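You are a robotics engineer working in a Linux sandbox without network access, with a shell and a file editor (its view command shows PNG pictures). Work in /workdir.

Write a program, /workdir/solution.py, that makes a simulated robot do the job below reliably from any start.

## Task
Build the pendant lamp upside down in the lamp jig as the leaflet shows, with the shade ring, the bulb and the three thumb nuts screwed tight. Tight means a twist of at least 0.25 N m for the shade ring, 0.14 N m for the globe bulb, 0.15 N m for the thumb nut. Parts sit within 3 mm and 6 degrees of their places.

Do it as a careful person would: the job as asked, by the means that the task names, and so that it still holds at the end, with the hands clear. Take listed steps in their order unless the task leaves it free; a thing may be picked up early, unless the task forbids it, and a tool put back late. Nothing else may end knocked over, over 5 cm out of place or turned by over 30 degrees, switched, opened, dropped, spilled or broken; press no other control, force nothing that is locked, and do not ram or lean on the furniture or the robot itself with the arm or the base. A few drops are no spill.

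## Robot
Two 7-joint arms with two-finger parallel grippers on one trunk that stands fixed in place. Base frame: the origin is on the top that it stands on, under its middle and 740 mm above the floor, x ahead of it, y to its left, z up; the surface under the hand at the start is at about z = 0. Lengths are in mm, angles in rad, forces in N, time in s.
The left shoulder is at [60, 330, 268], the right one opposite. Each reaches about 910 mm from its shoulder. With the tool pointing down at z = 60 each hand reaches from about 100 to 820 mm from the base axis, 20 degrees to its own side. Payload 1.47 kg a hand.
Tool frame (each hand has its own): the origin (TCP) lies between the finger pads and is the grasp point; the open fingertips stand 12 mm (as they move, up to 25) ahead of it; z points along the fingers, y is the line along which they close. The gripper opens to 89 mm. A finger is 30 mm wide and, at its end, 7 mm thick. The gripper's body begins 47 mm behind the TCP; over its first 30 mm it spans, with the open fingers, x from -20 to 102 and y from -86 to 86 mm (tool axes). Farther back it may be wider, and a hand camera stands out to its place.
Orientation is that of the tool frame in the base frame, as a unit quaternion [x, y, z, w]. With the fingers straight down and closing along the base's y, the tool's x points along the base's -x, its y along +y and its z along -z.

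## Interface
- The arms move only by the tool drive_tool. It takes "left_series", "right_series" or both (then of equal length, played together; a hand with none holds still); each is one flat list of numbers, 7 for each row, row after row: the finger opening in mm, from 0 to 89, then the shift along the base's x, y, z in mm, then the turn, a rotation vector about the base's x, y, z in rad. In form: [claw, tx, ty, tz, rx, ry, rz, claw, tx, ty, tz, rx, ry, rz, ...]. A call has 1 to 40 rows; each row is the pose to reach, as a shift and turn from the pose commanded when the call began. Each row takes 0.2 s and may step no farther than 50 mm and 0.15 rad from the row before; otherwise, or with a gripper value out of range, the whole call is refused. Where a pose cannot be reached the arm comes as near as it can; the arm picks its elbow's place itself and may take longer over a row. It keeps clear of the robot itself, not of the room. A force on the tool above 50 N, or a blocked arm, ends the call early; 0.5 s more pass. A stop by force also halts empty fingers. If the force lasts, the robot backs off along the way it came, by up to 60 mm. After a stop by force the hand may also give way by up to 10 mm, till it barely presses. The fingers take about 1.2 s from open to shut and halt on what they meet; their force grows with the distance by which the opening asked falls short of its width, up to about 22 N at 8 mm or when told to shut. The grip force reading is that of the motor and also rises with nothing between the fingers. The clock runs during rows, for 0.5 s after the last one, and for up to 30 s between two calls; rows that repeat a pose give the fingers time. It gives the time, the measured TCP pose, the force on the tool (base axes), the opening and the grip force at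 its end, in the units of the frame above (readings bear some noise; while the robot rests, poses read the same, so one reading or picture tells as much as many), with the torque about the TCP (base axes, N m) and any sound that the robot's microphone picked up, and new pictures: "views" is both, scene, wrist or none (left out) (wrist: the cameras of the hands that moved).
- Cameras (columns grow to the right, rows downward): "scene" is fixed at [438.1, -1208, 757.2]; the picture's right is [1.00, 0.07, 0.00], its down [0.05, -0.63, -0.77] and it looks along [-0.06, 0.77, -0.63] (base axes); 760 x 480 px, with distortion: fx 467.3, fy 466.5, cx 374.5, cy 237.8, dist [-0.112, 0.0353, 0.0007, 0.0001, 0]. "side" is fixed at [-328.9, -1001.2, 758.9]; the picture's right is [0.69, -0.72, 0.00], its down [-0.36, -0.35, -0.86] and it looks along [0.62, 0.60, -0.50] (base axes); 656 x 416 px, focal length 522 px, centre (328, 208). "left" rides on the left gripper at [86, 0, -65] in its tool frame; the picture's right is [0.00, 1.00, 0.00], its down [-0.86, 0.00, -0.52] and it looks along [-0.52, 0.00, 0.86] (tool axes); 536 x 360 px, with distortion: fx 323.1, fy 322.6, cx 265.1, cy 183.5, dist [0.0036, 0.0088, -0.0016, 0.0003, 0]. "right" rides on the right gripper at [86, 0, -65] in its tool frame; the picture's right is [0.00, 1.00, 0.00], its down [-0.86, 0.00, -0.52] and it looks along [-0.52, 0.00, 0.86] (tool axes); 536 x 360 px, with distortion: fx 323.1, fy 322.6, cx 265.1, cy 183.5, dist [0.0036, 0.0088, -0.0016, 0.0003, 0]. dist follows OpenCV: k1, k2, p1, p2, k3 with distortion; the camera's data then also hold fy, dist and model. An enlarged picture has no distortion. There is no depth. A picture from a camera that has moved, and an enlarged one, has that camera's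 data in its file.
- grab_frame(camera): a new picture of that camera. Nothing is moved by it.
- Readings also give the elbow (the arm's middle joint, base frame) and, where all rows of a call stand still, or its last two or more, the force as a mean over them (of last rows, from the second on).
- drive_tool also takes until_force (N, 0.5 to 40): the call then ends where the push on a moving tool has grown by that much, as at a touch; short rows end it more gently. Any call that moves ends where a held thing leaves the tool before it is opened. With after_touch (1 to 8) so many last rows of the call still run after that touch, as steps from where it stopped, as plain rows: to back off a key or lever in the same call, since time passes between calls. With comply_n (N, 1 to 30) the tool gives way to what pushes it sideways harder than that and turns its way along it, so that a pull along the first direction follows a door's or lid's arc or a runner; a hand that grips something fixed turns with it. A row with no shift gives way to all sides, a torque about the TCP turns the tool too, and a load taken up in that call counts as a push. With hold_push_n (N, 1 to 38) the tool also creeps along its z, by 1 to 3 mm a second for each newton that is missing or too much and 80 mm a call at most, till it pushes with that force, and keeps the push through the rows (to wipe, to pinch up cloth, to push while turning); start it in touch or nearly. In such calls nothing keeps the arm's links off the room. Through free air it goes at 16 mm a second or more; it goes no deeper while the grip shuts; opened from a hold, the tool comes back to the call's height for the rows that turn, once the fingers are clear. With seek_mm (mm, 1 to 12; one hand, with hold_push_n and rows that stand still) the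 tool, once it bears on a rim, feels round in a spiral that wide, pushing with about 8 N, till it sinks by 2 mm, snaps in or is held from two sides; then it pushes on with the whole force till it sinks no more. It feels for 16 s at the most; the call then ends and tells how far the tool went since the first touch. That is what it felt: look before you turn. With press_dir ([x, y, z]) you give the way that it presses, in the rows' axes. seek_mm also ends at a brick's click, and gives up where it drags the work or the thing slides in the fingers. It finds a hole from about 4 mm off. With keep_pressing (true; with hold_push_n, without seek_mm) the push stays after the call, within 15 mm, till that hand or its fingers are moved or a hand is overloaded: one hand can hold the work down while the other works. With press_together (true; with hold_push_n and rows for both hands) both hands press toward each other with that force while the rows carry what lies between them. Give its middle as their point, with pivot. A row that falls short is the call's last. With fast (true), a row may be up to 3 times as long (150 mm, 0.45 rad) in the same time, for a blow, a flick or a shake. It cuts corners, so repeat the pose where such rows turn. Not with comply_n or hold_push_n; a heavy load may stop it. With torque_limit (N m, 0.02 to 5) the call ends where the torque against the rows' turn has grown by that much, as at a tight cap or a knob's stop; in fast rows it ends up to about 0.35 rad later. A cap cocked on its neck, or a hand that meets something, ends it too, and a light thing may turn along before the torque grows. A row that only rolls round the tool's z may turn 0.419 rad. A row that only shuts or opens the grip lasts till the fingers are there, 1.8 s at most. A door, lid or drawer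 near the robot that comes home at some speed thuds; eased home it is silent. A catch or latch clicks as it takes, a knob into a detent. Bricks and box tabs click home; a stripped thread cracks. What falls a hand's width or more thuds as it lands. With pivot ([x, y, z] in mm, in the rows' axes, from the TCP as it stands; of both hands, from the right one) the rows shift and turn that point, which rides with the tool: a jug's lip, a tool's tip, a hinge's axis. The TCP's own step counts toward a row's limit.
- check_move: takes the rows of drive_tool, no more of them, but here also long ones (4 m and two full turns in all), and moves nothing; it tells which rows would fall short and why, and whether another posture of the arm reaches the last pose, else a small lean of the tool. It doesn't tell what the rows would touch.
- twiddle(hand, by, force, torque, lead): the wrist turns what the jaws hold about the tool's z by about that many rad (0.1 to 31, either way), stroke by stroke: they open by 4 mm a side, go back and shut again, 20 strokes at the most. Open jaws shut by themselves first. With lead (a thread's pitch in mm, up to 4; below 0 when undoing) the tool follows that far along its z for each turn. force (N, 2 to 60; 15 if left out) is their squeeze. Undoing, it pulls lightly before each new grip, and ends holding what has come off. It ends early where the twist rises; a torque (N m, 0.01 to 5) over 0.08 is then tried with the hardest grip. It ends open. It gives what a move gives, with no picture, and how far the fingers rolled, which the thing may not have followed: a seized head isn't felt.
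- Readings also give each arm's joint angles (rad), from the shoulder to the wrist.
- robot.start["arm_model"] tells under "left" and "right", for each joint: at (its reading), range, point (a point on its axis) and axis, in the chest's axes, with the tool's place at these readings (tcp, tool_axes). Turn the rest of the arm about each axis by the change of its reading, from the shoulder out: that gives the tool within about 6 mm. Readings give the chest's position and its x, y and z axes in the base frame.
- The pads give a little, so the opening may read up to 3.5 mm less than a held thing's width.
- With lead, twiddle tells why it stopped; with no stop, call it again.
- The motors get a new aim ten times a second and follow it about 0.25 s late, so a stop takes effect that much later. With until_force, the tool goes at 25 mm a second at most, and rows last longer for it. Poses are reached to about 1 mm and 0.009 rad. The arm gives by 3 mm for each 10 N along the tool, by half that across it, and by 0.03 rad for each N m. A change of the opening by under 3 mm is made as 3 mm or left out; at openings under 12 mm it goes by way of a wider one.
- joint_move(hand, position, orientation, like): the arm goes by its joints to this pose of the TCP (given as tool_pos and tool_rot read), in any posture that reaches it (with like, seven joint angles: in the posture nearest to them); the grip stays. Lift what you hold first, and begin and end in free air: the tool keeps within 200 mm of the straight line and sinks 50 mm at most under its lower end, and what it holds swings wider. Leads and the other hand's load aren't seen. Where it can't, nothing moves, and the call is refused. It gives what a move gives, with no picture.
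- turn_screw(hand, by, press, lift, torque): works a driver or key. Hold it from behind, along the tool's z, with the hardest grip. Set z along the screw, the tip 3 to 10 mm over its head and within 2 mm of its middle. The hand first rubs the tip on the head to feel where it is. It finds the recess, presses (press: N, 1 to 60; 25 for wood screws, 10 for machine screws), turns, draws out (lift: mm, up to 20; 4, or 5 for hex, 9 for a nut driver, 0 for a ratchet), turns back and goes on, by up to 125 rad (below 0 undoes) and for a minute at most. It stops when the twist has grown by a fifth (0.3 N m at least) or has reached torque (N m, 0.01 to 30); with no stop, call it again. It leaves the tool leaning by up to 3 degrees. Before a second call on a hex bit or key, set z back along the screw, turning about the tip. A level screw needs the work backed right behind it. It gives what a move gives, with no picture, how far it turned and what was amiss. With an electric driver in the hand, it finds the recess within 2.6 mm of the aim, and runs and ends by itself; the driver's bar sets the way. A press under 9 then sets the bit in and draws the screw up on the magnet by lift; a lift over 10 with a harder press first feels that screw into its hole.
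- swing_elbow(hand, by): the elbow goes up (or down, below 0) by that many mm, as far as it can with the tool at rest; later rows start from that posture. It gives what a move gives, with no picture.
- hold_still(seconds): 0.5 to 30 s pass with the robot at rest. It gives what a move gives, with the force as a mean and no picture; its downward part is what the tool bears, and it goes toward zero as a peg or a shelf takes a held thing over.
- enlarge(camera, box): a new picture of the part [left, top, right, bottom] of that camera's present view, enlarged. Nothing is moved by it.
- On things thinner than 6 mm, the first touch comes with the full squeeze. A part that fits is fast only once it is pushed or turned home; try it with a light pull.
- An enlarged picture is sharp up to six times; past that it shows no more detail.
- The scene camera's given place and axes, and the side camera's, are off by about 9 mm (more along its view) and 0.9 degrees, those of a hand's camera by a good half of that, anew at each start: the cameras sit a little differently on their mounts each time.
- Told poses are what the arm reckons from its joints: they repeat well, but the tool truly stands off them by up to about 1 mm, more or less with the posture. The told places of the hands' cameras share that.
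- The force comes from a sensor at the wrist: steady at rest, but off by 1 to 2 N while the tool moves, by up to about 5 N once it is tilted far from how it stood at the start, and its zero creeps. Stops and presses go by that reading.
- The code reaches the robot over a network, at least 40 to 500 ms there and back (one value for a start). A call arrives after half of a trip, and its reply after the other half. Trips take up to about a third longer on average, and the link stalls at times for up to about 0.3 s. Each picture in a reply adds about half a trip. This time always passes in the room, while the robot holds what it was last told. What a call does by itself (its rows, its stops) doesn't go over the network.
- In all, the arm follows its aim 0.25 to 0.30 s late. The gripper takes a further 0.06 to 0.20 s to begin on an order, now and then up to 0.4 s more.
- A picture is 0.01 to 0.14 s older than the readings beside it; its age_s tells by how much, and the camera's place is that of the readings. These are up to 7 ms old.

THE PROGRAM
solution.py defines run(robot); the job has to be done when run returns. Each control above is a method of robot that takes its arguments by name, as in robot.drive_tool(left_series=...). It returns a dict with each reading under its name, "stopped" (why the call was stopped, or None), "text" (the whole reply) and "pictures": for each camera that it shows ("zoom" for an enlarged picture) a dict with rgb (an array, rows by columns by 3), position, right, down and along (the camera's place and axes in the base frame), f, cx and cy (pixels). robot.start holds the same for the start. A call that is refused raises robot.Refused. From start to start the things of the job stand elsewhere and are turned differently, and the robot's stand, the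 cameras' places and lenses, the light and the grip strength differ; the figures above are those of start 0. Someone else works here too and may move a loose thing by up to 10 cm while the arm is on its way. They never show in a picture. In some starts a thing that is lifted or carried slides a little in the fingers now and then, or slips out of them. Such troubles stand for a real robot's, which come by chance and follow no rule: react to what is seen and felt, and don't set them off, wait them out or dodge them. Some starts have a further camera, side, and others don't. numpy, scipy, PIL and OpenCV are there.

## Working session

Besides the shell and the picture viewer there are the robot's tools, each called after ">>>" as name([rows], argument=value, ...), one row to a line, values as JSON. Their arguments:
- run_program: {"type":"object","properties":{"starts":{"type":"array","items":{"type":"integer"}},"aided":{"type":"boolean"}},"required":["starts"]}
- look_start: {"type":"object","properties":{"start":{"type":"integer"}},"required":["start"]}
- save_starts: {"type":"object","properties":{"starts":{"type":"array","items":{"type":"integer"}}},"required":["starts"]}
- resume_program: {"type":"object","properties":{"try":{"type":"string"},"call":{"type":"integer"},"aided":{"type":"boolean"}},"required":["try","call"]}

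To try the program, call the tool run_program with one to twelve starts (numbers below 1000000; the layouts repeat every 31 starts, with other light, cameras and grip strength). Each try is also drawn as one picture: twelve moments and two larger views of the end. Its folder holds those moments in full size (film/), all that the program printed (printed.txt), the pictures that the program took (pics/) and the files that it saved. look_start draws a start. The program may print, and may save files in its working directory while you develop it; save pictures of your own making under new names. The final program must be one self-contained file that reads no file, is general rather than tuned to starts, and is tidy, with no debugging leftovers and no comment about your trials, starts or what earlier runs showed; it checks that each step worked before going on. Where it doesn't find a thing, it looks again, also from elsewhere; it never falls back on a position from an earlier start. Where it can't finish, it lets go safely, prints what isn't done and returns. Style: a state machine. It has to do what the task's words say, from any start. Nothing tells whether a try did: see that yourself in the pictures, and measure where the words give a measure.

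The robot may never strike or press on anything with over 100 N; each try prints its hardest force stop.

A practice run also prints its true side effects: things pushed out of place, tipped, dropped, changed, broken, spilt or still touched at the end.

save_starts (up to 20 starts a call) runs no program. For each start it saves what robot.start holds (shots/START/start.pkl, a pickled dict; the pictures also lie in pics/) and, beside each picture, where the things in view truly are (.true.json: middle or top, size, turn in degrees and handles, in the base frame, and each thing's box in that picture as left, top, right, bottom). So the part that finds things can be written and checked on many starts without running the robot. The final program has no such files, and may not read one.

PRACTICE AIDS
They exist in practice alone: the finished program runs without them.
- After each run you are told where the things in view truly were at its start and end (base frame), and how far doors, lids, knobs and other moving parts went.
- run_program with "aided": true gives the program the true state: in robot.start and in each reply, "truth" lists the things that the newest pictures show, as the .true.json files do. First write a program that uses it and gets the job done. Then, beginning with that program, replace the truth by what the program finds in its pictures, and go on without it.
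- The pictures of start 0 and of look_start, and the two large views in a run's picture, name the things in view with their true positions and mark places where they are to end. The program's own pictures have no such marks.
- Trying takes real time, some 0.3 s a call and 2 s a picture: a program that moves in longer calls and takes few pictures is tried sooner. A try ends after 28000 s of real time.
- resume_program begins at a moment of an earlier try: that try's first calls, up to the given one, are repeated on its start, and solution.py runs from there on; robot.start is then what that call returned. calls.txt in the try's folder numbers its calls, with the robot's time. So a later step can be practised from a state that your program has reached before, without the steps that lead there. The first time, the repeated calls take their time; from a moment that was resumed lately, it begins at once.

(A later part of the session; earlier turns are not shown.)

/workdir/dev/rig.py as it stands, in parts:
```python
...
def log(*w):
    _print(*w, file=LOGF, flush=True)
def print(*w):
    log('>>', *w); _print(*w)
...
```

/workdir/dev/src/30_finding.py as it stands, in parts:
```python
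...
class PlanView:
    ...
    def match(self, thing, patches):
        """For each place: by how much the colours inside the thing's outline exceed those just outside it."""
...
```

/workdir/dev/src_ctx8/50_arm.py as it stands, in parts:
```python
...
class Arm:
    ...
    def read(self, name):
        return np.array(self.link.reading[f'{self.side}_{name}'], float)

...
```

```bash
cd /workdir; cat dev/src/70_scout.py
```

```text
# ---------------------------------------------------------------------------
# Keeping track of things
# ---------------------------------------------------------------------------

class Scout:
    """Keeps the bench up to date from pictures."""

    def __init__(self, bench, planner):
        self.bench, self.planner = bench, planner

    @property
    def missing(self):
        present = Counter(thing.kind for thing in self.bench.things)
        return list((Counter([*LOOKS, 'nut', 'nut']) - present).elements())

    def discover(self, pictures, low=(60, -800), high=(740, 850)):
        """Adds to the bench those of the missing things that show between these corners."""
        view = PlanView(pictures, low, high)
        for kind in self.missing:
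            allowed, jig = self.bench.open_top(view.points), self.bench.one('jig')
            if jig:
                allowed &= (np.abs(view.points[..., 1] - jig.pose.p[1]) < 620) & (view.points[..., 0] < jig.pose.p[0] + 280)
            thing, _ = find(kind, view, allowed, self.bench.things)
            if thing:
                self.bench.add(thing)

    def sight(self, thing, pictures, reach):
        """Finds a loose thing again within that far of where it was; it keeps its turn about its axis if it can."""
        others, old = self.bench.besides(thing), thing.pose
        found = Thing(thing.kind, old.shifted(-Z * wrap(old(thing.shape.hull)[:, 2].min(), REST_TOP)))
        quality = fit_resting(found, pictures, others, 2.5)
        if quality < SURE_FIT:
            half = reach + thing.shape.extent + 20
            view = PlanView(pictures, thing.middle - half, thing.middle + half)
            near = np.linalg.norm((view.points - thing.middle)[..., :2], axis=-1) < reach
            rival, rival_quality = find(thing.kind, view, near & self.bench.open_top(view.points), others)
            if rival_quality > quality:
                found, quality = rival, rival_quality
        if quality > FAIR_FIT:
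            kept = swing(old.axis, found.pose.axis) @ old.R
            period = np.pi if thing.kind == 'socket' else LOOKS[thing.kind].period
            spin = wrap(Pose(R=kept.T @ found.pose.R).yaw, period) if period else 0
            thing.pose = Pose(found.pose.p, kept @ turn(Z * spin))
        return quality > FAIR_FIT

    def review(self, pictures, place):
        """Finds anew the loose things round the place, and forgets those that ought to show but do not."""
        for thing in self.planner.loose:
            in_view = max(p.sees(thing.pose(thing.shape.hull) + Z, self.bench.besides(thing)).mean() for p in pictures)
            if flat_distance(thing.middle, place) < 260 and in_view > 0.7 and not self.sight(thing, pictures, 40):
                self.bench.things.remove(thing)

    def refine(self, thing, pictures, frame, shifts, turns, least):
        """Fits the thing's pose, trying a wider doubt as well; False if it shows less well than that."""
        others = self.bench.besides(thing)
        pose, quality, _ = fit(thing, pictures, Freedom(frame, shifts, turns), others)
        wide = Thing(thing.kind, fit(thing, pictures, Freedom(frame, 4 * np.array(shifts), 4 * np.array(turns)), others)[0])
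        far_pose, far_quality, _ = fit(wide, pictures, Freedom(frame, shifts, turns), others)
        if far_quality > quality + 0.05:
            pose, quality = far_pose, far_quality
        if quality > least:
            thing.pose = pose
        return quality > least

    def sight_load(self, arm, picture):
        """Measures how the load sits in the grip."""
        thing, tool = arm.load, picture.tool
        thing.pose = tool * arm.grasp
        axis = thing.pose.axis
        across = unit(np.cross(tool.R[:, 1], axis))
        frame = Pose(tool(Z * (tip_reach(arm.gap) - 8)), np.column_stack([across, np.cross(axis, across), axis]))
        if not self.refine(thing, [picture], frame, *PARTS[thing.kind].play, FAINT_FIT):
            raise Trouble(f'the {thing.kind} does not show in the grip')
        arm.grasp = tool.inverse() * thing.pose

    def sight_tab(self, arm, picture):
        """Finds which way the tab of the socket in the grip stands."""
        for _ in range(2):
            turn_tab(arm.load, [picture], [])
            arm.grasp = picture.tool.inverse() * arm.load.pose
            self.sight_load(arm, picture)

    def follow_lamp(self, seen, pictures, freedom, others):
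        """Fits a piece of the lamp, which is loose in its slot; all the lamp moves with it, if by little."""
        pose, quality, count = fit(seen, pictures, freedom, others)
        motion = pose * seen.pose.inverse()
        little = np.linalg.norm(motion(freedom.pivot) - freedom.pivot) < (10 if seen.shape.large else 4.5)
        if quality > GOOD_FIT and count > 40 and little:
            for thing in self.planner.mounted or [seen]:
                thing.pose = motion * thing.pose

    def sight_seat(self, thing, pictures):
        """Measures just where that stands which the thing goes onto."""
        self.planner.square_up()
        part = PARTS[thing.kind]
        base = self.bench.one(part.onto)
        turns = (0.012, 0.012, 0.025) if base.shape.large else (0, 0, 0.02 * (base.kind == 'jig'))
        self.follow_lamp(base, pictures, Freedom(base.pose * upright(part.entry * Z), (1.5, 1.5, 0.5), turns), self.bench.things)
        if thing.kind == 'nut':
            stud = Thing('stud', self.planner.place(thing, 0))
            self.follow_lamp(stud, pictures, Freedom(stud.pose, (0.8, 0.8, 0.4)), [thing])

    def sight_placed(self, thing, pictures):
        """Measures a thing that has been let go on the lamp; False if it does not show there."""
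        if thing.kind in ('shade', 'ring', 'bulb'):
            turn_studs(self.bench.one('shade'), pictures[-1])
        height = self.planner.standing(thing).p[2]
        self.sight_seat(thing, pictures)
        thing.pose = self.planner.place(thing, height, self.planner.standing(thing).yaw)
        lean = 0.06 if thing.kind == 'bulb' else 0.015
        shows = self.refine(thing, pictures, thing.pose, (1, 1, 2.5), (lean, lean, 0.02 * thing.shape.large), GOOD_FIT)
        pose = self.planner.standing(thing)
        return shows and np.linalg.norm(pose.p[:2]) < 4.5 and pose.tilt < 8 * lean
```

```bash
cd /workdir; cat dev/src/90_job.py
```

```text
# ---------------------------------------------------------------------------
# The job
# ---------------------------------------------------------------------------

class State(Enum):
    SURVEY = auto()         # look over the whole bench
    SEARCH = auto()         # look from further places for what is missing
    PLAN = auto()           # choose the next errand
    APPROACH = auto()       # hover by the thing and see where it is now
    GRIP = auto()
    SET_ASIDE = auto()
    ALIGN = auto()          # hover over the lamp and measure load and seat
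    INSERT = auto()
    CHECK = auto()          # see how the part sits on the lamp
    SCREW = auto()
    RECOVER = auto()
    FINISH = auto()
    DONE = auto()


SURVEY_HEIGHT = 330.0
MOST_TROUBLES, MOST_ERRANDS, MOST_DEAD_ENDS, MOST_TWIDDLES = 16, 70, 2, 14


class Job:
    def __init__(self, robot):
        link, self.bench = Link(robot), Bench()
        self.left, self.right = self.arms = [Arm(link, side, self.bench) for side in ('left', 'right')]
        self.left.other, self.right.other = self.right, self.left
        self.bench.left_bound = max(self.bench.left_bound, self.left.pose.p[1] + 140)
        self.planner = Planner(self.bench, self.arms)
        self.scout = Scout(self.bench, self.planner)
        self.errand = self.goal = self.first_grasp = self.placed = self.failed = None
        self.stations, self.origins, self.troubles, self.bias = [], {}, Counter(), 0 * Z
        self.errands = self.dead_ends = self.twiddles = self.tight = self.sunk = 0

    def run(self):
        state = State.SURVEY
        while state is not State.DONE:
            try:
                state = getattr(self, state.name.lower())()
            except Trouble as trouble:
                print(f'{state.name}: {trouble}')
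                self.troubles[self.errand and self.errand.thing] += 1
                if state is not State.RECOVER:
                    self.failed = state
                state = State.RECOVER if sum(self.troubles.values()) < MOST_TROUBLES else State.FINISH

    # -- finding things

    def survey(self):
        pictures = []
        for arm, y in ((self.right, -560), (self.left, 330), (self.right, -250)):
            pictures += arm.look_around((360, y, SURVEY_HEIGHT))
        self.right.park()
        pictures += self.left.look_around((360, 60, SURVEY_HEIGHT))
        for arm in self.arms:
            arm.eye.calibrate([picture for picture in pictures if picture.eye is arm.eye])
        self.scout.discover(pictures)
        return self.begin_search() if self.scout.missing else State.PLAN

    def begin_search(self, first=None):
        """Lays out the places to look from, the nearest to the first one first."""
        jig = self.bench.one('jig')
        middle = jig.pose.p[1] if jig else 0
        self.stations = [np.array([x, middle + y, 0]) for x in (280, 470) for y in (0, 220, -220, 440, -440)]
        if first is not None:
            first = np.array([np.clip(first[0], 260, 500), first[1], 0])
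            self.stations = [first, *sorted(self.stations, key=lambda place: flat_distance(place, first))]
        return State.SEARCH

    def lose(self, thing):
        print(f'Looking for the {thing.kind}.')
        self.bench.things.remove(thing)
        self.placed = None
        return self.begin_search(thing.middle)

    def arm_over(self, place):
        """The arm that best gets above the place, if any does."""
        costs = {arm: min([cost for yaw in YAWS[::4] for cost, _ in arm.postures(tool_down(place, yaw))], default=np.inf)
                 + arm.parked for arm in self.arms}
        arm = min(costs, key=costs.get)
        return arm if costs[arm] < np.inf else None

    def search(self):
        if not self.stations:
            return State.PLAN
        place = self.stations.pop(0) + SURVEY_HEIGHT * Z
        arm = self.arm_over(place)
        if arm:
            arm.other.park()
            pictures = arm.look_around(place)
            self.scout.review(pictures, place)
            self.scout.discover(pictures, np.maximum(place - 380, (60, -2000, 0)), place + 380)
        return State.SEARCH if not arm or {'jig', *PARTS} & set(self.scout.missing) else State.PLAN

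    # -- fetching

    def plan(self):
        done = len(self.planner.mounted)
        self.errands += 1
        if done == len(ORDER) or self.errands > MOST_ERRANDS:
            return State.FINISH
        due = next((thing for thing in self.planner.loose if thing.kind == ORDER[done]), None)
        self.errand = due and self.bench.one('jig') and self.planner.next_errand()
        if self.errand:
            return State.APPROACH
        print(f'No way is known to bring the {ORDER[done]} to the jig.')
        self.dead_ends += 1
        self.planner.start_afresh()
        return self.begin_search(due and due.middle) if self.dead_ends <= MOST_DEAD_ENDS else State.FINISH

    def approach(self):
        arm, thing, opening, approach, spot = self.errand
        arm.other.park()
        arm.set_opening(opening)
        if not arm.travel(approach):
            arm.barred.append(approach.goal)
            return State.PLAN
        expected, pictures = thing.pose, [arm.look()]
        if thing is not self.placed and not self.scout.sight(thing, pictures, 150):
            return self.lose(thing)
        seen = thing.pose
        if thing.kind == 'socket':
            seen = Pose(seen.p, swing(expected.axis, seen.axis) @ expected.R)
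        self.goal = seen * expected.inverse() * approach.goal
        moved = np.linalg.norm(self.goal.p - approach.goal.p) > 12 or angle_between(self.goal.axis, approach.goal.axis) > 0.15
        if moved or arm.hand_room(self.goal, approach.hover, (PARTS[thing.kind].width, opening), [thing]) < -0.5:
            return State.PLAN
        if not spot and not next(self.planner.mountings(arm, thing, self.goal.inverse() * thing.pose), None):
            return State.PLAN
        return State.GRIP

    def grip(self):
        arm, thing, opening, approach, spot = self.errand
        width, goal = PARTS[thing.kind].width, self.goal
        arm.expect(arm.drive(goal.shifted(-(HOVER - 10) * goal.axis)))
        if arm.feel(goal, goal.axis, 4.0) > 3.5:
            arm.barred.append(approach.goal)
            raise Trouble(f'the fingers do not get to the {thing.kind}')
        arm.set_opening(width - 9 if width > 20 else 0)
        if abs(arm.gap + 1 - width) > 3.5:
            raise Trouble(f'the fingers have missed the {thing.kind}')
        if thing.kind != 'shade':
            off_middle = arm.pose.inverse()(thing.pose(PARTS[thing.kind].pads[0] * Z))[1]
            thing.pose = thing.pose.shifted(-off_middle * arm.pose.R[:, 1])
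        if thing is self.placed:
            self.placed = None
        else:
            self.origins[thing] = thing.pose
        arm.take(thing)
        self.first_grasp, self.bias = arm.grasp, 0 * Z
        arm.expect(arm.shift(40 * Z, step=12, rest=2))
        self.expect_load()
        return State.SET_ASIDE if spot else State.ALIGN

    def expect_load(self):
        if not self.errand.arm.holds():
            raise Trouble(f'the {self.errand.thing.kind} has left the grip')

    def set_aside(self):
        """Lays the load down just as it was taken up; if it has tipped in the grip, the table rights it."""
        arm, thing, _, _, spot = self.errand
        planner, grasp = self.planner, self.first_grasp
        poses = [spot] * bool(spot) + [pose for place in planner.free_spots(thing) for pose in planner.restings(thing, grasp, place)]
        ways = (way for pose in poses for way in islice(planner.layings(arm, thing, grasp, pose), 2))
        goal = arm.go(chain(islice(ways, 6), planner.layings(arm, thing, grasp, self.origins[thing]))).goal
        self.expect_load()
        arm.expect(arm.drive(goal.shifted((LIFT - 6 if thing.kind in LYING else 30) * Z)))
        if arm.feel(goal.shifted(-7 * Z), -Z, 1.5) > (LIFT if thing.kind in LYING else 11 + 3 * self.troubles[thing]):
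            self.errand = self.errand._replace(spot=None)
            arm.barred.append(goal)
            raise Trouble(f'the {thing.kind} does not get down to the table')
        thing.pose = goal.shifted(-3 * Z) * grasp
        planner.spent_spots[thing].append(thing.middle)
        arm.let_go(PARTS[thing.kind].width + 12)
        return State.PLAN if self.scout.sight(thing, [arm.look()], 100) else self.lose(thing)

    # -- mounting

    def height(self, thing):
        """How high the thing's underside stands on the lamp, toward the side where it is highest."""
        pose = self.planner.standing(thing)
        return pose.p[2] + 0.75 * PARTS[thing.kind].mouth * pose.tilt

    def aim(self, height, aside=(0, 0, 0), twist=0.0):
        """The tool's pose that holds the load square over its seat, with the underside at this height."""
        arm, thing = self.errand[:2]
        ways, yaw = PARTS[thing.kind].ways, self.planner.standing(thing).yaw
        if ways:
            yaw += twist - wrap(yaw, 2 * np.pi / ways)
        return self.planner.place(thing, height, yaw).shifted(self.bias + aside) * arm.grasp.inverse()

    def measure_load(self):
        """Takes a picture, which it gives, and sees in it how the load sits in the grip."""
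        self.expect_load()
        picture = self.errand.arm.look()
        self.scout.sight_load(self.errand.arm, picture)
        return picture

    def expect_room(self):
        """Raises unless the hand can go all the way down with the load as it now sits in the grip."""
        arm, thing = self.errand[:2]
        goal = self.aim(PARTS[thing.kind].stop + 3)
        room = arm.hand_room(goal, goal, [PARTS[thing.kind].width], self.planner.passable(thing))
        if room < -2 or arm.follow(arm.joints, goal) is None or angle_between(self.first_grasp.axis, arm.grasp.axis) > 0.45:
            raise Trouble(f'the {thing.kind} has slid in the grip')

    def align(self):
        arm, thing = self.errand[:2]
        pictures = []
        if thing.kind == 'socket':
            self.scout.sight_tab(arm, self.measure_load())
        arm.go(self.planner.mountings(arm, thing, arm.grasp))
        for _ in range(2):
            if pictures:
                self.expect_room()
                arm.expect(arm.drive(self.aim(PARTS[thing.kind].entry + 22), step=20))
            pictures.append(self.measure_load())
            if thing.kind != 'shade':
                self.scout.sight_seat(thing, pictures)
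        return State.INSERT

    def nudges(self):
        """Shifts and twists to try, wider after each trouble; the camera is least sure along its line of sight."""
        arm, thing = self.errand[:2]
        part, size = PARTS[thing.kind], (2.2 if thing.kind == 'shade' else 1.2) * (1 + 0.7 * (self.troubles[thing] % 3))
        twists = [sign * size / part.mouth for sign in (0, 1, -1)] if part.ways else [0]
        return [(0 * Z, twist) for twist in twists] + [(size * heading(arm.pose.yaw + k * np.pi / 3), 0) for k in (0, 3, 1, 4, 2, 5)]

    def lower(self, height, enough, nudge):
        """Lowers the load toward this height; tells whether it has got far enough.
        A small part that catches on an edge tips in the grip, toward the side to which it is off."""
        arm, thing = self.errand[:2]
        arm.feel(self.aim(height, *nudge), -Z, 0.7 if thing.kind == 'shade' or self.height(thing) - height < 15 else 1.5)
        self.measure_load()
        lean = self.planner.standing(thing).tilt
        if lean > 0.04 and not thing.shape.large:
            self.bias = self.bias - 1.1 * unit(thing.pose.axis * (X + Y))
        return self.height(thing) < enough and lean < 0.12

    def insert(self):
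        arm, thing = self.errand[:2]
        part, nudges = PARTS[thing.kind], self.nudges()
        enough = (part.entry + part.stop) / 2 if part.thread else part.stop + 3.5
        for _ in range(len(nudges) + 1):
            nudge, bias = nudges[0], self.bias
            self.expect_room()
            arm.expect(arm.drive(self.aim(part.entry + 4, *nudge), step=20))
            if self.lower(part.entry - 4, part.entry - 1.8, nudge) and self.lower(part.stop - 3, enough, nudge):
                self.note_placed(thing)
                arm.let_go(44 if thing.kind == 'shade' else part.width + 10)
                return State.CHECK
            if self.bias is bias:
                nudges.append(nudges.pop(0))
            self.lift_off()
        self.bias = 0 * Z
        raise Trouble(f'the {thing.kind} does not go on')

    def note_placed(self, thing):
        self.placed = thing
        self.twiddles = self.tight = self.sunk = 0

    def lift_off(self):
        """Draws the load straight up till it is clear of the lamp."""
        arm, thing = self.errand[:2]
        arm.expect(arm.shift(max(PARTS[thing.kind].entry + 4 - self.planner.standing(thing).p[2], 1) * Z, step=6))

    def square_on(self, thing, yaw):
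        """The tool's pose for turning a part that stands on its thread."""
        part = PARTS[thing.kind]
        return self.planner.place(thing, np.clip(self.height(thing), part.seat, part.entry), yaw) * axial_grasp(part, 0)

    def look_down_on(self, top, afresh):
        """A picture from above this point; if asked for afresh, from another side than the last."""
        arm, place = self.errand.arm, top + Z * (HOVER + 10)
        if afresh or angle_between(arm.pose.axis, -Z) > 0.1 or flat_distance(arm.pose.p, top) > 12:
            last, arm = arm.pose.R[:, 0], self.arm_over(place) or arm
            self.errand = self.errand._replace(arm=arm)
            arm.other.park()
            goals = [tool_down(place, yaw) for yaw in YAWS]
            arm.go(arm.approaches([(3 * afresh * abs(goal.R[:, 0] @ last + 0.5), goal) for goal in goals]))
        return arm.look()

    def is_seated(self, thing):
        """Whether it is seen at its height, or has been felt to run down its whole thread."""
        part = PARTS[thing.kind]
        run_down = part.thread and self.sunk > 0.8 * (part.stop - part.seat)
        return self.height(thing) < part.seat + 3 + part.mouth / 40 + 4 * bool(run_down)

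    def check(self):
        thing, pictures = self.errand.thing, []
        top, loose = thing.pose(thing.shape.hull[:, 2].max() * Z), PARTS[thing.kind].thread and self.tight < 2
        for _ in range(3):
            pictures.append(self.look_down_on(top, bool(pictures)))
            shows = self.scout.sight_placed(thing, pictures)
            if shows and (loose or self.is_seated(thing)):
                break
        if not shows:
            return self.lose(thing)
        if PARTS[thing.kind].thread and (loose or not self.is_seated(thing)):
            return State.SCREW if self.twiddles < MOST_TWIDDLES else State.FINISH
        if not self.is_seated(thing):
            print(f'The {thing.kind} stands too high.')
            self.troubles[thing] += 1
            return State.PLAN
        self.planner.mounted.append(thing)
        self.planner.square_up()
        self.placed = None
        return State.PLAN

    def screw(self):
        arm, thing = self.errand[:2]
        part, self.twiddles = PARTS[thing.kind], self.twiddles + 1
        goal = self.square_on(thing, (arm.pose.inverse() * self.square_on(thing, 0)).yaw)
        lean = (thing.pose(part.pads[0] * Z) - goal.p) * (X + Y)
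        arm.set_opening(part.width + 12 + 2 * np.linalg.norm(lean))
        if np.linalg.norm(lean) > 3:
            goals = [self.square_on(thing, yaw) for yaw in YAWS]
            goal = arm.go(arm.approaches([(abs(lean @ goal.R[:, 0]), goal) for goal in goals], back=HOVER)).goal
        arm.expect(arm.drive(goal.shifted(-50 * goal.axis)))
        if arm.feel(goal, goal.axis, 4.0) > 2.5:
            raise Trouble(f'the fingers do not get round the {thing.kind}')
        arm.expect(arm.drive(goal))
        thread, top = part.thread, arm.pose.p[2]
        if self.tight >= 2:
            arm.act('twiddle', hand=arm.side, by=-4, force=thread.squeeze, lead=-thread.lead)
            self.tight = 0
        stopped = arm.act('twiddle', hand=arm.side, by=31, force=thread.squeeze, torque=thread.torque, lead=thread.lead)
        self.tight = self.tight + 1 if stopped and 'torque asked for' in stopped else 0
        self.sunk += top - arm.pose.p[2]
        thing.pose = self.planner.place(thing, max(self.height(thing) - top + arm.pose.p[2], part.seat))
        arm.let_go(part.width + 12)
        return State.CHECK

    # -- trouble and the end

    def recover(self):
        """Backs off, and takes up the work where that is safe."""
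        if self.failed in (State.SURVEY, State.SEARCH, State.PLAN):
            return self.failed
        arm, thing, opening, approach, spot = self.errand
        if arm.holds():
            if self.failed is State.INSERT:
                self.lift_off()
            if self.failed is State.ALIGN:
                arm.barred.append(approach.goal)
            arm.shift(20 * Z, step=10)
            return State.ALIGN if self.failed is State.INSERT and self.troubles[thing] % 3 else State.SET_ASIDE
        dropped = arm.load is not None
        if dropped and not spot and np.linalg.norm(self.planner.standing(thing).p[:2]) < 12:
            self.note_placed(thing)
            thing.pose = self.planner.place(thing, PARTS[thing.kind].stop, self.planner.standing(thing).yaw)
        arm.let_go(max(opening, arm.gap))
        if self.placed:
            return State.CHECK
        return self.lose(thing) if dropped else self.begin_search(thing.middle)

    def finish(self):
        for arm in self.arms:
            with suppress(Trouble):
                if arm.holds():
                    self.set_aside()
            with suppress(Trouble):
                if arm.holds():
                    arm.feel(arm.pose.shifted(-arm.pose.p[2] * Z), -Z, 3.0)
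                    arm.let_go(arm.gap + 14)
        for arm in sorted(self.arms, key=lambda arm: arm.parked):
            with suppress(Trouble):
                arm.park()
        undone = ORDER[len(self.planner.mounted):]
        print(f'Not done: {", ".join(undone)}.' if undone else 'The lamp is built.')
        return State.DONE


def run(robot):
    Job(robot).run()
```

```bash
cd /workdir; cat dev/rig.py; cat dev/lg.sh; cat dev/var.py
```

```text
# ---- development rig
import pickle, time
np.set_printoptions(precision=1, suppress=True, linewidth=200)
LOGF = open('log.txt', 'w')
T0 = time.time()
_print = print
def log(*w):
    _print(*w, file=LOGF, flush=True)
def print(*w):
    log('>>', *w); _print(*w)
NAMES = {'lamp socket': 'socket', 'neck sleeve': 'sleeve', 'brass collar': 'collar', 'dome shade': 'shade', 'heat washer': 'washer', 'wire guard': 'guard', 'shade ring': 'ring', 'globe bulb': 'bulb', 'thumb nut': 'nut', 'socket block': 'block', 'washer rest': 'rest', 'lamp leaflet': 'leaflet'}
REC = {'pics': {}, 'fits': [], 'eyes': {}, 'bench': []}
G = {'n': 0, 'truth': [], 'time': 0}
def flat(p): return (p.p.copy(), p.R.copy())
_call = Link.call
def _logged(self, control, **a):
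    r = _call(self, control, **a)
    if 'text' not in r:
        log('  REFUSED', control, a.get('hand'), np.array(a.get('position', [])), r['stopped'][:200]); return r
    G['n'] += 1; G['time'] = r.get('time', G['time'])
    if control == 'grab_frame':
        G['truth'] = r.get('truth') or []; G['data'] = {k: v for k, v in r['pictures'][a['camera']].items() if k != 'rgb'}
    elif 'left_tool_pos' in r:
        h = a.get('hand') or ('left' if 'left_series' in a else 'right')
        extra = ' / '.join(l for l in r['text'].split('\n') if not l.startswith(('left_', 'right_', 'chest', 'time', 'stops so far', 'hardest', 'truth')) and 'joints allow' not in l)
        extra = extra.replace('the force on the tool changed by as much as was asked; the commanded pose now lies on the row\'s line, as far along as the tool got', 'TOUCH')
        log(f"  #{G['n']} {r['time']} {control[:5]}{'F' if 'until_force' in a else ''} {h[0]} p{r[h+'_tool_pos']} F{r[h+'_force']} M{r[h+'_moment']} g{r[h+'_finger_gap']}".replace(', ', ','), extra[:260])
    return r
Link.call = _logged
_look = Arm.look
def look(self):
    p = _look(self); p.n = G['n']; REC['pics'][p.n] = (self.side, G['data'], self.pose.p, self.gap, G['truth']); return p
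Arm.look = look
def centre(t):
    return t.pose((10 * (t.kind == 'guard'), 0, t.shape.hull[:, 2].max() / 2))
def versus(t):
    c = centre(t); ts = [x for x in G['truth'] if NAMES.get(x['name']) == t.kind]
    if not ts: return ''
    x = min(ts, key=lambda x: np.linalg.norm(c - x['centre']))
    if t.kind == 'guard': c = t.pose((0, 0, 34.5)) + 10 * heading(np.radians(x['yaw'] + 90))
    per = {'socket': 180, 'shade': 120, 'guard': 120}.get(t.kind)
    ye = f" yawerr {wrap(np.degrees(t.pose.yaw) - x['yaw'] - (90 if per == 120 else 0), per):.0f}" if per and x['tilt'] < 20 else ''
    return f"ERR {c - x['centre']}{ye} truetilt {x['tilt']}"
def tell(t): return f'{t.kind} {t.pose.p} tilt {np.degrees(t.pose.tilt):.1f} {versus(t)}'
_fit = fit
def fit(*a):
    r = _fit(*a); G.setdefault('q', []).append((round(r[1], 2), r[2])); return r
_refine = Scout.refine
def refine(self, thing, pictures, frame, shifts, turns, least):
    G['q'] = []; others = self.bench.besides(thing); before = thing.pose; ok = _refine(self, thing, pictures, frame, shifts, turns, least)
    REC['fits'].append(dict(state=G.get('state'), kind=thing.kind, start=flat(before), end=flat(thing.pose), pics=[p.n for p in pictures], frame=flat(frame), shifts=shifts, turns=turns, others=[(o.kind, flat(o.pose)) for o in others], q=G['q']))
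    log(f'   fit{len(REC["fits"]) - 1}@{pictures[-1].n}', G['q'][0], G['q'][-1][0], 'moved', thing.pose(before.inverse()(frame.p)) - frame.p, tell(thing), '' if ok else 'FAILED'); return ok
Scout.refine = refine
_sight = Scout.sight
def sight(self, thing, pictures, reach):
    G['q'] = []; before = thing.middle; ok = _sight(self, thing, pictures, reach)
    log(f'   sight@{pictures[-1].n}', reach, G['q'][:3], 'moved', thing.middle - before, tell(thing), '' if ok else 'FAILED'); return ok
Scout.sight = sight
_seat = Scout.sight_seat
def sight_seat(self, thing, pictures):
    G['q'] = []; self.planner.square_up(); base = self.bench.one(PARTS[thing.kind].onto); before = self.planner.place(thing, PARTS[thing.kind].entry).p
    start = flat(base.pose); _seat(self, thing, pictures)
    REC.setdefault('seats', []).append(dict(state=G.get('state'), kind=thing.kind, start=start, end=flat(base.pose), pics=[p.n for p in pictures], things=[(o.kind, flat(o.pose), o is thing) for o in self.bench.things], place=flat(self.planner.place(thing, 0))))
    log(f'   seat{len(REC["seats"]) - 1}@{pictures[-1].n}', G['q'], 'moved', self.planner.place(thing, PARTS[thing.kind].entry).p - before, tell(base), f'yaw {np.degrees(base.pose.yaw):.1f}')
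Scout.sight_seat = sight_seat
_lower = Job.lower
def lower(self, height, enough, nudge):
    ok = _lower(self, height, enough, nudge); log('   lower', height, nudge[0], round(nudge[1], 2), 'height', round(self.height(self.errand.thing), 1), 'ok' if ok else 'SHORT'); return ok
Job.lower = lower
def _state(name):
    f = getattr(Job, name)
    def g(self):
        e = self.errand; G['state'] = name
        log(f"{name.upper()} t={G['time']} real={time.time() - T0:.0f}", f'{e.arm.side} {e.thing.kind} spot={e.spot and e.spot.p}' if e and name == 'approach' else '')
        if name in ('plan', 'finish'):
            REC['eyes'] = {a.side: (flat(a.eye.mount), a.eye.table) for a in self.arms}
            REC['bench'].append((G['n'], [(t.kind, flat(t.pose), t in self.planner.mounted) for t in self.bench.things], {a.side: a.joints for a in self.arms}))
            pickle.dump(REC, open('rec.pkl', 'wb'))
        r = f(self)
        if name in ('survey', 'search'): log('   have', [(t.kind, *t.middle[:2].round().astype(int).tolist()) for t in self.bench.things], 'missing', self.scout.missing)
        if name in ('check', 'insert') and e.thing in self.bench.things and e.thing not in self.planner.mounted[:-1]: log('   height', e.thing.kind, round(self.height(e.thing), 1))
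        return r
    setattr(Job, name, g)
for _s in State:
    if _s is not State.DONE: _state(_s.name.lower())
_run = run
def run(robot):
    try: _run(robot)
    except Exception:
        import traceback; log(traceback.format_exc()); raise
    finally: pickle.dump(REC, open('rec.pkl', 'wb'))
#!/bin/bash
# lg.sh run from to [pattern-to-drop]: compact view of a log
grep -n "" runs/$1/log.txt | sed -n "$2,$3p" | grep -v "${4:-XXXX}" | sed 's/ M\[[^]]*\]//; s/  */ /g; s/\[ /[/g; s/ \]/]/g; s/stopped in row [0-9]* ([a-z]* hand): //; s/truetilt/tt/; s/ real=[0-9]*//; s/\.0\([],]\)/\1/g' | cut -c1-${W:-190}
MOST_TROUBLES = 8; MOST_ERRANDS = 40
```

```bash
cd /workdir; cat > dev/s1.py <<'EOF'
import re,glob,sys,collections
rows=collections.defaultdict(list)
for f in sorted(glob.glob('runs/03[46]_*/log.txt')):
    L=open(f).read().split('\n'); kind=None; state=None; seats=[]; lows=[]
    def flush():
        if seats: rows[kind0].append((f[5:-8],list(seats),list(lows)))
    kind0=None
    for l in L:
        if l[:1].isupper():
            st=l.split()[0]
            if st=='APPROACH': kind=l.split()[4]
            if st=='ALIGN': flush(); seats=[]; lows=[]; kind0=kind
            state=st
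        m=re.match(r'\s+seat(\d+)@(\d+) (\[.*?\)\]) moved \[(.*?)\] (\w+) \[(.*?)\] tilt (\S+) ?(ERR \[(.*?)\])?',l)
        if m and state=='ALIGN':
            seats.append((m[1],eval(m[3].replace('np.float64','').replace('np.int64','')),[float(x) for x in m[4].split()],m[9] and [float(x) for x in m[9].split()]))
        if l.startswith('   lower'): lows.append('ok' if l.endswith('ok') else 'S')
    flush()
for k in sys.argv[1:]:
    print(k)
    for f,seats,lows in rows[k]:
        print(' ',f,' | '.join(f"{s[0]} q{[q[0] for q in s[1]]} n{s[1][0][1]} mv{s[2][:2]} E{s[3] and s[3][:2]}".replace(', ',',') for s in seats),''.join(x[0] for x in lows))
EOF
python3 dev/s1.py ring washer
```

```text
ring
  034_start1 15 q[0.53] n138 mv[0.4,-0.6] E[-0.2,0.2] | 16 q[0.33] n138 mv[-0.2,-0.9] E[-0.8,-0.1] oo
  034_start11 13 q[0.59] n136 mv[0.1,-1.2] E[0.5,-0.3] | 14 q[0.32] n131 mv[-0.4,-1.2] E[-0.0,-0.3] oo
  034_start12 13 q[0.63] n136 mv[0.6,-0.2] E[-0.0,0.4] | 14 q[0.41] n136 mv[0.5,-0.2] E[-0.1,0.3] oo
  034_start14 13 q[0.63] n141 mv[1.7,-0.9] E[0.7,-0.3] | 14 q[0.42] n128 mv[2.1,-1.6] E[1.1,-1.0] oSoSoo
  034_start16 13 q[0.51] n133 mv[0.3,1.1] E[-0.4,0.1] | 14 q[0.3] n128 mv[0.0,0.0] E[-0.7,-1.0] oo
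  034_start23 13 q[0.58] n140 mv[-0.3,0.0] E[0.6,-0.9] | 14 q[0.39] n165 mv[0.2,-2.6] E[1.1,-3.5] SSSSSSoo
  034_start24 13 q[0.66] n135 mv[0.9,0.4] E[0.1,0.5] | 14 q[0.37] n127 mv[0.9,0.5] E[0.1,0.7] oo
  034_start3 13 q[0.57] n136 mv[0.6,0.0] E[-0.3,0.5] | 14 q[0.35] n146 mv[-0.2,1.0] E[-1.1,1.5] SSoo
  034_start30 13 q[0.58] n150 mv[0.1,-1.8] E[0.1,-1.3] | 14 q[0.47] n132 mv[0.1,-2.4] E[0.0,-1.9] oo
  034_start6 13 q[0.6] n137 mv[1.3,-1.1] E[-0.1,-1.0] | 14 q[0.41] n128 mv[1.3,-1.1] E[-0.1,-1.0] oo
  034_start7 13 q[0.59] n139 mv[-0.1,-0.5] E[-0.1,-0.3] | 14 q[0.37] n141 mv[0.2,-0.8] E[0.1,-0.6] oSoo
  036_start18 13 q[0.58] n134 mv[0.4,-0.1] E[-0.6,-0.8] | 14 q[0.32] n168 mv[0.0,0.0] E[-1.0,-0.7] SSoo
  036_start20 13 q[0.56] n134 mv[0.7,0.6] E[-0.3,0.0] | 14 q[0.43] n155 mv[0.8,3.1] E[-0.2,2.5] SSoo
  036_start27 13 q[0.49] n141 mv[1.2,0.3] E[0.6,0.5] | 14 q[0.35] n161 mv[2.0,3.2] E[1.4,3.4] SSSSSSSS
  036_start27 15 q[0.51] n122 mv[1.2,0.1] E[-0.4,0.3] | 16 q[0.32] n165 mv[2.2,2.7] E[0.6,2.8] SSSSSSSS
  036_start27 17 q[0.49] n125 mv[1.3,-0.2] E[-0.3,0.0] | 18 q[0.31] n153 mv[2.3,3.2] E[0.7,3.4] SSoo
  036_start28 13 q[0.63] n136 mv[0.2,0.0] E[-0.2,0.2] | 14 q[0.36] n145 mv[0.2,0.0] E[-0.2,0.2] oo
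  036_start29 13 q[0.59] n149 mv[1.3,0.3] E[0.7,-0.3] | 14 q[0.46] n134 mv[1.2,0.8] E[0.7,0.2] oo
  036_start35 13 q[0.53] n138 mv[-0.1,-0.1] E[-0.3,-0.2] | 14 q[0.37] n154 mv[-2.4,-1.8] E[-2.6,-1.9] SSoo
  036_start40 13 q[0.59] n127 mv[0.3,-1.1] E[0.2,-1.0] | 14 q[0.34] n135 mv[-0.0,-3.2] E[-0.1,-3.1] SSoo
  036_start41 13 q[0.65] n150 mv[0.5,0.3] E[1.0,0.0] | 14 q[0.46] n149 mv[3.0,1.0] E[3.6,0.7] SSSSSSSS
  036_start41 15 q[0.62] n125 mv[0.1,0.3] E[0.6,0.0] | 16 q[0.42] n156 mv[3.3,1.2] E[3.9,0.9] SSoo
  036_start44 13 q[0.64] n131 mv[1.6,-0.0] E[1.0,-0.3] | 14 q[0.39] n131 mv[4.0,-0.5] E[3.4,-0.8] SSSoo
  036_start57 13 q[0.6] n140 mv[1.0,-0.2] E[1.5,-0.3] | 14 q[0.41] n134 mv[0.9,-0.4] E[1.4,-0.5] SSoSoo
washer
  034_start1 12 q[0.46] n154 mv[0.8,-0.0] E[0.1,0.7] | 13 q[0.38] n223 mv[1.0,-0.3] E[0.4,0.4] oo
  034_start11 10 q[0.48] n156 mv[-0.3,-0.7] E[0.0,0.2] | 11 q[0.39] n219 mv[-0.1,-1.0] E[0.3,-0.1] oo
  034_start12 10 q[0.47] n158 mv[0.3,0.2] E[-0.4,0.7] | 11 q[0.39] n226 mv[0.3,0.0] E[-0.3,0.5] oo
  034_start14 10 q[0.57] n155 mv[1.8,-0.7] E[0.8,-0.1] | 11 q[0.46] n206 mv[1.5,-0.8] E[0.5,-0.2] oo
  034_start16 10 q[0.47] n157 mv[0.3,0.8] E[-0.5,-0.1] | 11 q[0.37] n227 mv[0.3,0.9] E[-0.5,-0.0] oo
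  034_start23 10 q[0.49] n165 mv[-0.5,0.7] E[0.4,-0.3] | 11 q[0.42] n242 mv[-0.4,0.5] E[0.5,-0.5] oo
  034_start24 10 q[0.53] n162 mv[0.3,-0.0] E[-0.5,0.2] | 11 q[0.4] n234 mv[-0.0,0.0] E[-0.8,0.2] oo
  034_start3 10 q[0.48] n165 mv[1.1,-0.4] E[0.2,0.1] | 11 q[0.4] n227 mv[0.9,-0.0] E[-0.0,0.4] oo
  034_start30 10 q[0.51] n159 mv[0.5,-0.4] E[0.5,0.2] | 11 q[0.36] n227 mv[0.6,-0.2] E[0.6,0.3] oo
  034_start6 10 q[0.52] n159 mv[1.2,-0.3] E[-0.2,-0.2] | 11 q[0.46] n214 mv[1.3,-0.8] E[-0.1,-0.7] oo
  034_start7 10 q[0.51] n159 mv[-0.6,0.3] E[-0.7,0.4] | 11 q[0.41] n219 mv[-0.3,0.9] E[-0.4,1.1] oo
  036_start18 10 q[0.45] n161 mv[0.7,0.2] E[-0.3,-0.5] | 11 q[0.4] n216 mv[1.2,0.5] E[0.2,-0.2] oo
  036_start20 10 q[0.46] n151 mv[1.1,0.4] E[0.1,-0.2] | 11 q[0.35] n227 mv[1.1,0.7] E[0.0,0.1] oo
  036_start27 10 q[0.43] n160 mv[1.4,-0.5] E[0.8,-0.3] | 11 q[0.35] n215 mv[1.2,-0.4] E[0.6,-0.3] oo
  036_start28 10 q[0.55] n163 mv[0.0,-0.4] E[-0.4,-0.2] | 11 q[0.45] n238 mv[0.3,0.0] E[-0.1,0.2] oo
  036_start29 10 q[0.54] n161 mv[1.0,0.1] E[0.5,-0.4] | 11 q[0.48] n217 mv[1.1,-0.1] E[0.6,-0.7] oo
  036_start35 10 q[0.46] n165 mv[-0.1,0.3] E[-0.3,0.3] | 11 q[0.38] n235 mv[-0.3,-0.0] E[-0.5,-0.1] oo
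  036_start40 10 q[0.43] n157 mv[0.3,-0.3] E[0.2,-0.1] | 11 q[0.35] n228 mv[0.3,-0.6] E[0.2,-0.5] oo
  036_start41 10 q[0.46] n165 mv[-0.2,-0.0] E[0.4,-0.3] | 11 q[0.47] n224 mv[0.2,-0.1] E[0.8,-0.4] oo
  036_start44 10 q[0.48] n155 mv[1.1,-0.1] E[0.4,-0.4] | 11 q[0.38] n226 mv[1.2,-0.0] E[0.6,-0.3] oo
  036_start57 10 q[0.47] n165 mv[0.8,0.2] E[1.3,0.1] | 11 q[0.38] n230 mv[0.3,-0.1] E[0.8,-0.2] oo
```

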